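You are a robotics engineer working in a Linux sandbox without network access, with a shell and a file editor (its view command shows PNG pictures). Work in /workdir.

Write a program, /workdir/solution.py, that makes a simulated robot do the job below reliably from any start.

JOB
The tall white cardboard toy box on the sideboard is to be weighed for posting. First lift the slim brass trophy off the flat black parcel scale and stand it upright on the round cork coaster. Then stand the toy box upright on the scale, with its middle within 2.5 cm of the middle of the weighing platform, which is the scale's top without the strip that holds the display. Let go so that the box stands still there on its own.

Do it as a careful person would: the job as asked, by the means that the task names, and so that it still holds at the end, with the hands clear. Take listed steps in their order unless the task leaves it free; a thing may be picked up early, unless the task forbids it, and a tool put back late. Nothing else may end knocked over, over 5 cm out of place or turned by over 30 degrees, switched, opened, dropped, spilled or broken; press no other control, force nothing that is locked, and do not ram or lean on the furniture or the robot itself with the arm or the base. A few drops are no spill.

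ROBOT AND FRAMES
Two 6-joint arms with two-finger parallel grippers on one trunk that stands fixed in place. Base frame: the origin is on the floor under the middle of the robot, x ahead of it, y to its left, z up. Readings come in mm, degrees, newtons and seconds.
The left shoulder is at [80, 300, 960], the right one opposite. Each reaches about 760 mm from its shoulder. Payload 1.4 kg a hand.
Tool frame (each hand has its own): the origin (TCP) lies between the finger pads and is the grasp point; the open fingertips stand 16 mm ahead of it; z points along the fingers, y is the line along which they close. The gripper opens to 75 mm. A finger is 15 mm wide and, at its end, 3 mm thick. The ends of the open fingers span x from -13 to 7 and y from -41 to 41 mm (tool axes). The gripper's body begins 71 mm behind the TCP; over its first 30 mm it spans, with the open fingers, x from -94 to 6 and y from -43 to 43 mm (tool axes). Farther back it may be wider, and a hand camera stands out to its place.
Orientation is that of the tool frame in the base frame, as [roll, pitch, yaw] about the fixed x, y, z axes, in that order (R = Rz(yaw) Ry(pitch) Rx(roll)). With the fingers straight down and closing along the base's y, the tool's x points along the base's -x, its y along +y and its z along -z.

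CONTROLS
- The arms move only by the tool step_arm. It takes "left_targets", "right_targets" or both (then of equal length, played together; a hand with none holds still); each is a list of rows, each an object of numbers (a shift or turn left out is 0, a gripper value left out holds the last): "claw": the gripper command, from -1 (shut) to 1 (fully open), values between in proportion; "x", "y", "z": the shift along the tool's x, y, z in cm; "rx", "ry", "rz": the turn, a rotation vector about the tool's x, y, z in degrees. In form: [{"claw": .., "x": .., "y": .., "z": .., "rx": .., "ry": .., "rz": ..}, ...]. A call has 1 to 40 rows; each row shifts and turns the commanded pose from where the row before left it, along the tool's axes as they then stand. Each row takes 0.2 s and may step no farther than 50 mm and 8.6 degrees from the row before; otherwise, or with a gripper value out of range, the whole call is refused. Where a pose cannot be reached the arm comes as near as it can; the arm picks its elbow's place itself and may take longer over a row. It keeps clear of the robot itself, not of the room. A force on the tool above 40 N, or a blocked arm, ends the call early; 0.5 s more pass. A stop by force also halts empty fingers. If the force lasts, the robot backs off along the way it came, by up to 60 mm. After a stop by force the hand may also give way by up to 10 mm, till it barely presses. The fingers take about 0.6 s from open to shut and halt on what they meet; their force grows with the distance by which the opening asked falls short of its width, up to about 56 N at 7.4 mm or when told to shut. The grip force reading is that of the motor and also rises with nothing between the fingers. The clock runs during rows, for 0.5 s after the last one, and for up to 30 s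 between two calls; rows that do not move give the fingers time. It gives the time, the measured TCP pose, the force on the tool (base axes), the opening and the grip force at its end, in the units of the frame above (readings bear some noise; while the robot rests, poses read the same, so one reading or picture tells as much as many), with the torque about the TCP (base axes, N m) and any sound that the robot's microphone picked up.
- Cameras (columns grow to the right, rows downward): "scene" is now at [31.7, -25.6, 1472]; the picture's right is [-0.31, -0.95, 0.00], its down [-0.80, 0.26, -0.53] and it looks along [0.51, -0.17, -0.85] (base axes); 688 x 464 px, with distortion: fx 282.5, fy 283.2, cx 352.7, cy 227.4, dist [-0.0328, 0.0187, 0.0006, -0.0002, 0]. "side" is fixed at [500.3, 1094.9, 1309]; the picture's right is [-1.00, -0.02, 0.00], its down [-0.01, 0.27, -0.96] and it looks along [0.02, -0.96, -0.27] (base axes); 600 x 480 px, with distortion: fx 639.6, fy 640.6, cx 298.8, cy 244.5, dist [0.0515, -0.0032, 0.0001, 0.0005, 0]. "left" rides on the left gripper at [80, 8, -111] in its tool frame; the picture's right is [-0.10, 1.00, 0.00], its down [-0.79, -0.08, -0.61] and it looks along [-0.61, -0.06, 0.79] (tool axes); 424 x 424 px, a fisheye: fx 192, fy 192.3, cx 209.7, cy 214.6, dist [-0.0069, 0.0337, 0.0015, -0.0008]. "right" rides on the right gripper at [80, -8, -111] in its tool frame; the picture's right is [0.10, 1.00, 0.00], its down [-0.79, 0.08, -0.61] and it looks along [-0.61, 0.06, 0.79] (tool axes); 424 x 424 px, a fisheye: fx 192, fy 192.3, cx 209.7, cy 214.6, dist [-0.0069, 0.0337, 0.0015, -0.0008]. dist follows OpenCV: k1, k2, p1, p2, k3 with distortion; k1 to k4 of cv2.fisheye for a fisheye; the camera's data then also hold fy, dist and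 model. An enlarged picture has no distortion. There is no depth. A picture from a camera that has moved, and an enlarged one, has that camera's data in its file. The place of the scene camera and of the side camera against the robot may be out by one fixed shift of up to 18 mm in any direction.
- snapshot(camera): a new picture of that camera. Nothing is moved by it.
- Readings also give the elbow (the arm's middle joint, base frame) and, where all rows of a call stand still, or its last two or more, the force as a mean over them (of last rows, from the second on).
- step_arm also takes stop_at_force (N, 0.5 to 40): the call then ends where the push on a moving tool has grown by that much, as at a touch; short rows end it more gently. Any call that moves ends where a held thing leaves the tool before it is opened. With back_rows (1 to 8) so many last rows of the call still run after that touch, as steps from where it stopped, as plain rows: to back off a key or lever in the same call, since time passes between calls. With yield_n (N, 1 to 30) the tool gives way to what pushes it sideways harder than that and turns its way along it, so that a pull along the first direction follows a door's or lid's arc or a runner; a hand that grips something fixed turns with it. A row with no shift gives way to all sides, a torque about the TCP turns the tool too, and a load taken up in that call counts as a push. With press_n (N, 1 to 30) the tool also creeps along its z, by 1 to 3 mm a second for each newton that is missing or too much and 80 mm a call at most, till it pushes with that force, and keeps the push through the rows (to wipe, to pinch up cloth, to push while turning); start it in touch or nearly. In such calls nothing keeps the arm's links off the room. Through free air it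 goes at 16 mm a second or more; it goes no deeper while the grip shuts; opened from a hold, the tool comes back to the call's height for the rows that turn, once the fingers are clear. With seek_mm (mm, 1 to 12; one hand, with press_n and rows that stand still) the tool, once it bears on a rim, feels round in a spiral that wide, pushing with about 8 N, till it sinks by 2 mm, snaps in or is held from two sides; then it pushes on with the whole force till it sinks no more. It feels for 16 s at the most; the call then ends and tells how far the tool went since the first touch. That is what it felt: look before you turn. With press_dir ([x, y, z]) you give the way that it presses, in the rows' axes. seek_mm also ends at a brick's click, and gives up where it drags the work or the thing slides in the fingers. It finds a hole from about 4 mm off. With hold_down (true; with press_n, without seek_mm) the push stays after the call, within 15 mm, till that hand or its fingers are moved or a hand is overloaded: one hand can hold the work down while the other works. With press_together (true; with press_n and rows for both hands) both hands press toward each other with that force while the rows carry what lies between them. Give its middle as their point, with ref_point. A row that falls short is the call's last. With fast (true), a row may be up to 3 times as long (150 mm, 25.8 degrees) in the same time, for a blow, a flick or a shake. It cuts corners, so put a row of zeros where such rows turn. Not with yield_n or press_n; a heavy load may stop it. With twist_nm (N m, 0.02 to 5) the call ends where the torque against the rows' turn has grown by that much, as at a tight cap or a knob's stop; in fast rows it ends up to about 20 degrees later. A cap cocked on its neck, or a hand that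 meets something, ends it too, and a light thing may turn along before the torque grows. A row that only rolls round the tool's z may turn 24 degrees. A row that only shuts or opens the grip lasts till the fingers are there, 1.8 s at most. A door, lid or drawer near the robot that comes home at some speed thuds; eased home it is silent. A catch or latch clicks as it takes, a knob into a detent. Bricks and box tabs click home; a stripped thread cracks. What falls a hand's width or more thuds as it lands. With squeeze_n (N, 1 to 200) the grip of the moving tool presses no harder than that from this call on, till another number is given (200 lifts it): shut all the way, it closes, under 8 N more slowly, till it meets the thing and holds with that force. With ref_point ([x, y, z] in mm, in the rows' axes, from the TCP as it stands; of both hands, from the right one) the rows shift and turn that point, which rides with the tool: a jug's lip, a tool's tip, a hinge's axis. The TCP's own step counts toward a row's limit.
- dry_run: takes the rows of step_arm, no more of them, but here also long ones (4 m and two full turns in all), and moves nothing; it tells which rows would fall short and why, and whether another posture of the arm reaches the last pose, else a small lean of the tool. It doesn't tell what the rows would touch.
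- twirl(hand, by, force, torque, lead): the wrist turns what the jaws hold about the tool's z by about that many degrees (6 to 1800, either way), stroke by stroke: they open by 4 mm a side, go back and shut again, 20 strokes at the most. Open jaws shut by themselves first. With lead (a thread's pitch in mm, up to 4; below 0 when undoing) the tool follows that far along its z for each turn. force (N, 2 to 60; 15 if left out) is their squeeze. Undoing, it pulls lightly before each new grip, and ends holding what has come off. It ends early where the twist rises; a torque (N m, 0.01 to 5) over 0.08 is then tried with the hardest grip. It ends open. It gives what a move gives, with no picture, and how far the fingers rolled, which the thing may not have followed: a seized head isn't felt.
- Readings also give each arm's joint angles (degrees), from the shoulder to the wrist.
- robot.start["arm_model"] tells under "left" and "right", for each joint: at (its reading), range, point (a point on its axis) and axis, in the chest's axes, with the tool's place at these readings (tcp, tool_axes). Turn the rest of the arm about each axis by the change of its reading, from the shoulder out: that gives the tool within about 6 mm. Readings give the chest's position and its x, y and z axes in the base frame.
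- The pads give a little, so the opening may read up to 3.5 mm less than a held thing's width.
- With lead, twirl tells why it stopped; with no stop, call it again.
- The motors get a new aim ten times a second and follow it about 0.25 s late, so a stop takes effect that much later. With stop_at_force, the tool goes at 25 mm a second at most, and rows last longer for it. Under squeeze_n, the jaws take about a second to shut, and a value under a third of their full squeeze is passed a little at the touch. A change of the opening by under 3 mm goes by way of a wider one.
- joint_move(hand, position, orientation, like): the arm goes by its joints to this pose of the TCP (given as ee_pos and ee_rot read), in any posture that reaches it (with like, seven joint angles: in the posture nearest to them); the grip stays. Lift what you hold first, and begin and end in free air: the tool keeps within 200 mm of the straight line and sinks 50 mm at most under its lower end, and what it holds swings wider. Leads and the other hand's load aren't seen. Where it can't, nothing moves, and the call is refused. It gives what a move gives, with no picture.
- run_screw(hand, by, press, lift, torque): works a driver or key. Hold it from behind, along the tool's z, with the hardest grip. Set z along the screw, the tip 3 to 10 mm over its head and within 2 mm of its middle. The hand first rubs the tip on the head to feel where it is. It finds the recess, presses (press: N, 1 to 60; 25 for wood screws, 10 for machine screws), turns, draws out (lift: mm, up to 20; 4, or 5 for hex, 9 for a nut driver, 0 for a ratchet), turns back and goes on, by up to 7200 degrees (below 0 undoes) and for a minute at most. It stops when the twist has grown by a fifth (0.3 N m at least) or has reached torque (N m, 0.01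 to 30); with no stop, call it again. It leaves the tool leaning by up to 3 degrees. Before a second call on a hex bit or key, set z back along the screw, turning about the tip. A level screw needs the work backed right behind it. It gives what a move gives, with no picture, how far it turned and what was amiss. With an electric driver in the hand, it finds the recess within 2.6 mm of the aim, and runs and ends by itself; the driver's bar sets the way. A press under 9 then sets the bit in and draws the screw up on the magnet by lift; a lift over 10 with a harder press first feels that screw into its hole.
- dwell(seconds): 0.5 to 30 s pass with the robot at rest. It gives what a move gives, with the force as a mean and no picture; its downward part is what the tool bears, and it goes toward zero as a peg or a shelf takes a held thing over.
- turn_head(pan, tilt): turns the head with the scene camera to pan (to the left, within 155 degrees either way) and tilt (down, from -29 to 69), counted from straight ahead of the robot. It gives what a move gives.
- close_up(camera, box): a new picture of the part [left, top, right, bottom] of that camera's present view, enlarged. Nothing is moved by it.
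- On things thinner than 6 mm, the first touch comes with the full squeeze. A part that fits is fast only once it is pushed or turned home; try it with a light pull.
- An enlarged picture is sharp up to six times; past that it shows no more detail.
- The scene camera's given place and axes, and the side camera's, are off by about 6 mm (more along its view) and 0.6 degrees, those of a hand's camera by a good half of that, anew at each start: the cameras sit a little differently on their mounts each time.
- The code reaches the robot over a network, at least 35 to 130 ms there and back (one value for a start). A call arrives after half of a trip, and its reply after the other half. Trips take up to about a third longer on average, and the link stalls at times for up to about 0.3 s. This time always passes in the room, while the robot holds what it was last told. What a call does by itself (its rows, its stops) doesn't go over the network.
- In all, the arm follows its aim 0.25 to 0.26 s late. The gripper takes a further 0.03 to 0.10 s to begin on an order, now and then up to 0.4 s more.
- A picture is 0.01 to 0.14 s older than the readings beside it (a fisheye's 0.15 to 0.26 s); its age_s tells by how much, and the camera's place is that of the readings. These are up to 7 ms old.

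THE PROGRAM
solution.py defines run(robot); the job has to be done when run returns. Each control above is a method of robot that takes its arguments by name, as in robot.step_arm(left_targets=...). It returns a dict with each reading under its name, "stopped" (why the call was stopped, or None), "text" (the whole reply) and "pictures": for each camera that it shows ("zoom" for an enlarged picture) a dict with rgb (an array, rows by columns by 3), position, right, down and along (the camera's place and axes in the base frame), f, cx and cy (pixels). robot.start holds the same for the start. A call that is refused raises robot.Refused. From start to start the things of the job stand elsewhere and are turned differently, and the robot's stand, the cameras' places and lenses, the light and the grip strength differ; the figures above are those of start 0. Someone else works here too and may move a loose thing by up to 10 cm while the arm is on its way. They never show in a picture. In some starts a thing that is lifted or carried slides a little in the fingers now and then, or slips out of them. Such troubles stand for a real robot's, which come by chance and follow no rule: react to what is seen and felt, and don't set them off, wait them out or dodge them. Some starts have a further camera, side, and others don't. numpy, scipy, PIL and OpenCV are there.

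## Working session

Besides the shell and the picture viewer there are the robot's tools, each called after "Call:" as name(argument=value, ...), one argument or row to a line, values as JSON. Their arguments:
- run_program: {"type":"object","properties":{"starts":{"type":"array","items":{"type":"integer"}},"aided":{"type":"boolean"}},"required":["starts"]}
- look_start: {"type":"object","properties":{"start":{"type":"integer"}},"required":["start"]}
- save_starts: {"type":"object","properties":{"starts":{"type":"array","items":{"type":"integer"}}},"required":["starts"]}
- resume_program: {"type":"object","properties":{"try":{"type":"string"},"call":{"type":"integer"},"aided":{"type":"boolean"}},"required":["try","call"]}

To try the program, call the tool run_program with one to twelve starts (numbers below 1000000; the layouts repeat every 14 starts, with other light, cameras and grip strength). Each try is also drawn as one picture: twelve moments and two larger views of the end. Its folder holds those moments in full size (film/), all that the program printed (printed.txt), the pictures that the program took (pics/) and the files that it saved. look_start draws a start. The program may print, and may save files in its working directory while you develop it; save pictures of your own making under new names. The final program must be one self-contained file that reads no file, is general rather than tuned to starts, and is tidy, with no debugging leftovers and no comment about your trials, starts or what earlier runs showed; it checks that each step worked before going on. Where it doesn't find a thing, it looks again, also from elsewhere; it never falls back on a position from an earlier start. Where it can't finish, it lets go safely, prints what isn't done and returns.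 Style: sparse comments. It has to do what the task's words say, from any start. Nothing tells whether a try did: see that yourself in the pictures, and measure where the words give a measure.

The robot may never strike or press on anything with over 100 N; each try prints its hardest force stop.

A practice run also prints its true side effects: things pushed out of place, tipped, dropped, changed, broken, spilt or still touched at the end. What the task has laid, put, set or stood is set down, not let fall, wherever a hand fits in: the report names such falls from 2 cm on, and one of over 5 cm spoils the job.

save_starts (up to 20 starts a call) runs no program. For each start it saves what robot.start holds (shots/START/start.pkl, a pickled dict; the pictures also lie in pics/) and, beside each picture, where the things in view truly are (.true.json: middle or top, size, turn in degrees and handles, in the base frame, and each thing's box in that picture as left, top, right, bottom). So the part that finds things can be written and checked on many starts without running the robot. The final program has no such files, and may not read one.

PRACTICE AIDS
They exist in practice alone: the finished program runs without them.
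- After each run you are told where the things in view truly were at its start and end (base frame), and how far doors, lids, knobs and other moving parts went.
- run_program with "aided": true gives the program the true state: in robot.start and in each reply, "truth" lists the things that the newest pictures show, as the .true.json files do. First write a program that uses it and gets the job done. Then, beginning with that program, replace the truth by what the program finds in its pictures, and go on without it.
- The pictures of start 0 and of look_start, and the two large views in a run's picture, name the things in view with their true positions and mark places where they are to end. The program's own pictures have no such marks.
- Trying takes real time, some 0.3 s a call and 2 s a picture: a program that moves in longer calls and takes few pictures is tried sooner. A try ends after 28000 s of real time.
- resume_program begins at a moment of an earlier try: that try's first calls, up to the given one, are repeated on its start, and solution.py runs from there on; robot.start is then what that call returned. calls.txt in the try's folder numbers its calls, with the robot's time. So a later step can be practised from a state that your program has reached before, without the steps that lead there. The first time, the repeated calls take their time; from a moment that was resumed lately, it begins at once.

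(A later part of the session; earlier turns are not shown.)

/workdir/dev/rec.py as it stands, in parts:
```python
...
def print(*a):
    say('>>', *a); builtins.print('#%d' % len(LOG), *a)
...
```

View /workdir/dev/t.png

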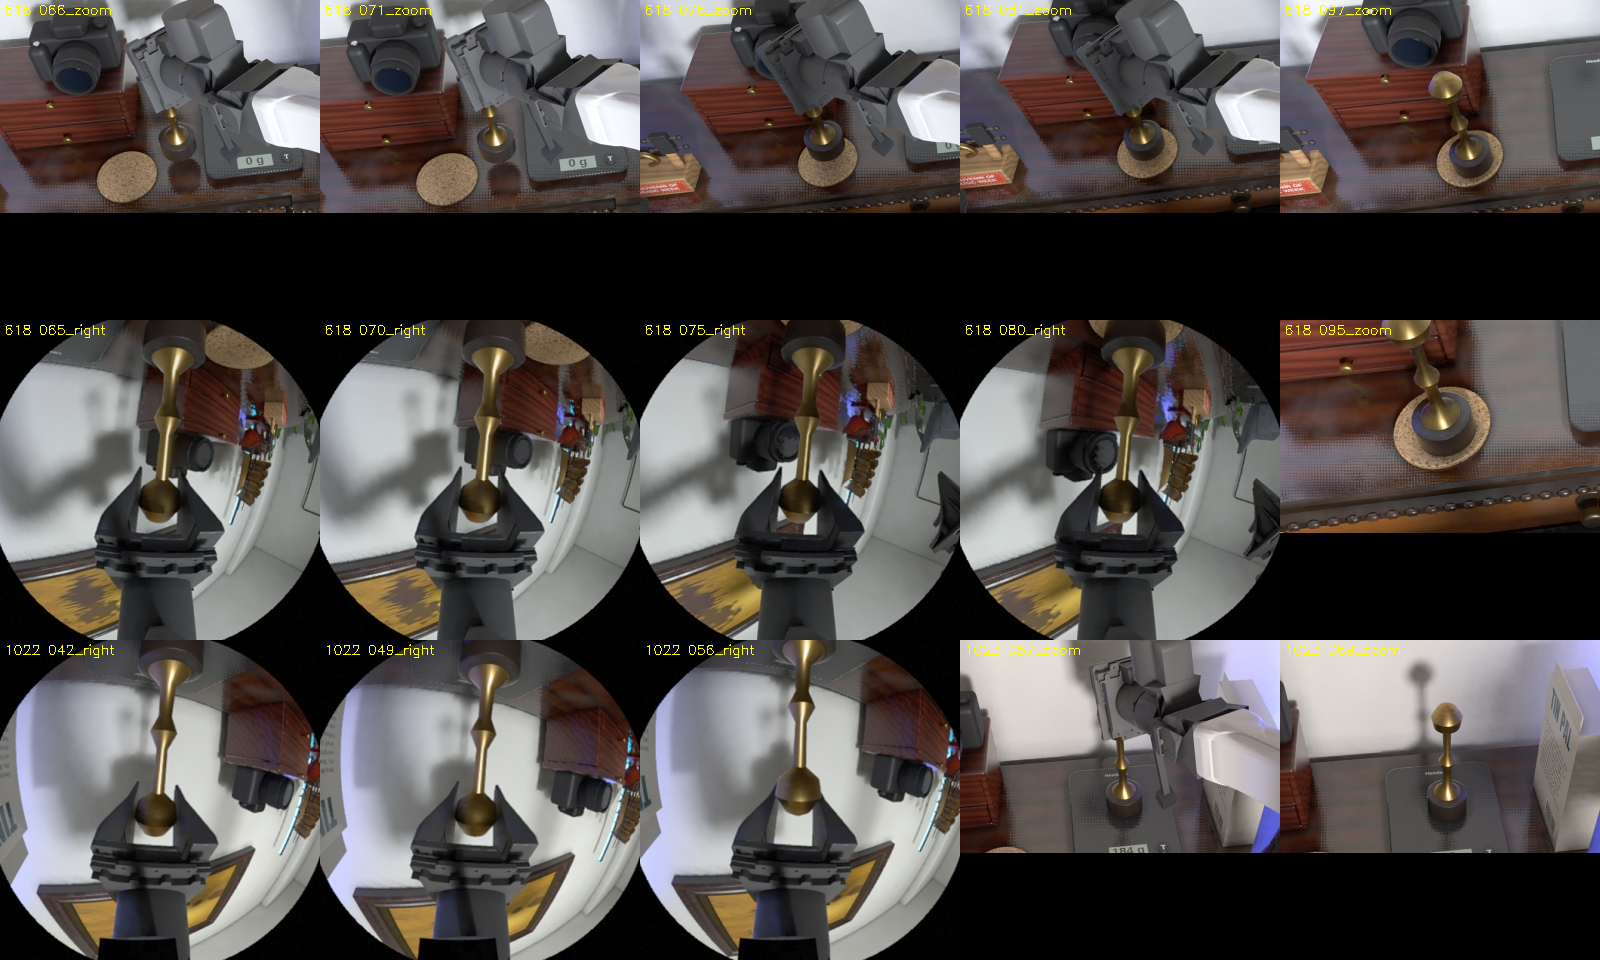

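```bash
cd /workdir && for d in runs/021_* runs/022_* runs/024_*; do cmp -s solution.py $d/solution.py || echo "differs $d"; done; echo compared; grep -n "open(\|truth\|trace\|pickle\|TODO" solution.py; grep -n "^ *#" solution.py | grep -v -- '-----'; grep -c Trouble runs/02[124]_*/printed.txt | grep -v ':0'; cat runs/02[124]_*/printed.txt | sort | uniq -c; python3 - <<'E'
import ast,re
s=open('solution.py').read(); t=ast.parse(s)
names=[n.name for n in ast.walk(t) if isinstance(n,(ast.FunctionDef,ast.ClassDef))]+[x.id for n in t.body if isinstance(n,ast.Assign) for tg in n.targets for x in ast.walk(tg) if isinstance(x,ast.Name)]
print('unused:',[n for n in set(names) if len(re.findall(r'\b'+n+r'\b',s))<2 and n!='run'])
E
```

```text
compared
837:# Distance from the grasp, step of the move, tries to get there, slack of the look that follows.
runs/022_start104/printed.txt:4
runs/022_start110/printed.txt:1
runs/024_start1022/printed.txt:2
runs/024_start1123/printed.txt:1
runs/024_start214/printed.txt:1
runs/024_start820/printed.txt:1
     26 Done: the trophy stands on the coaster and the toy box on the scale.
      1 Trouble: the toy box is not between the fingers
      1 Trouble: the trophy has slid too far in the fingers
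      8 Trouble: the trophy is not between the fingers
unused: []
```

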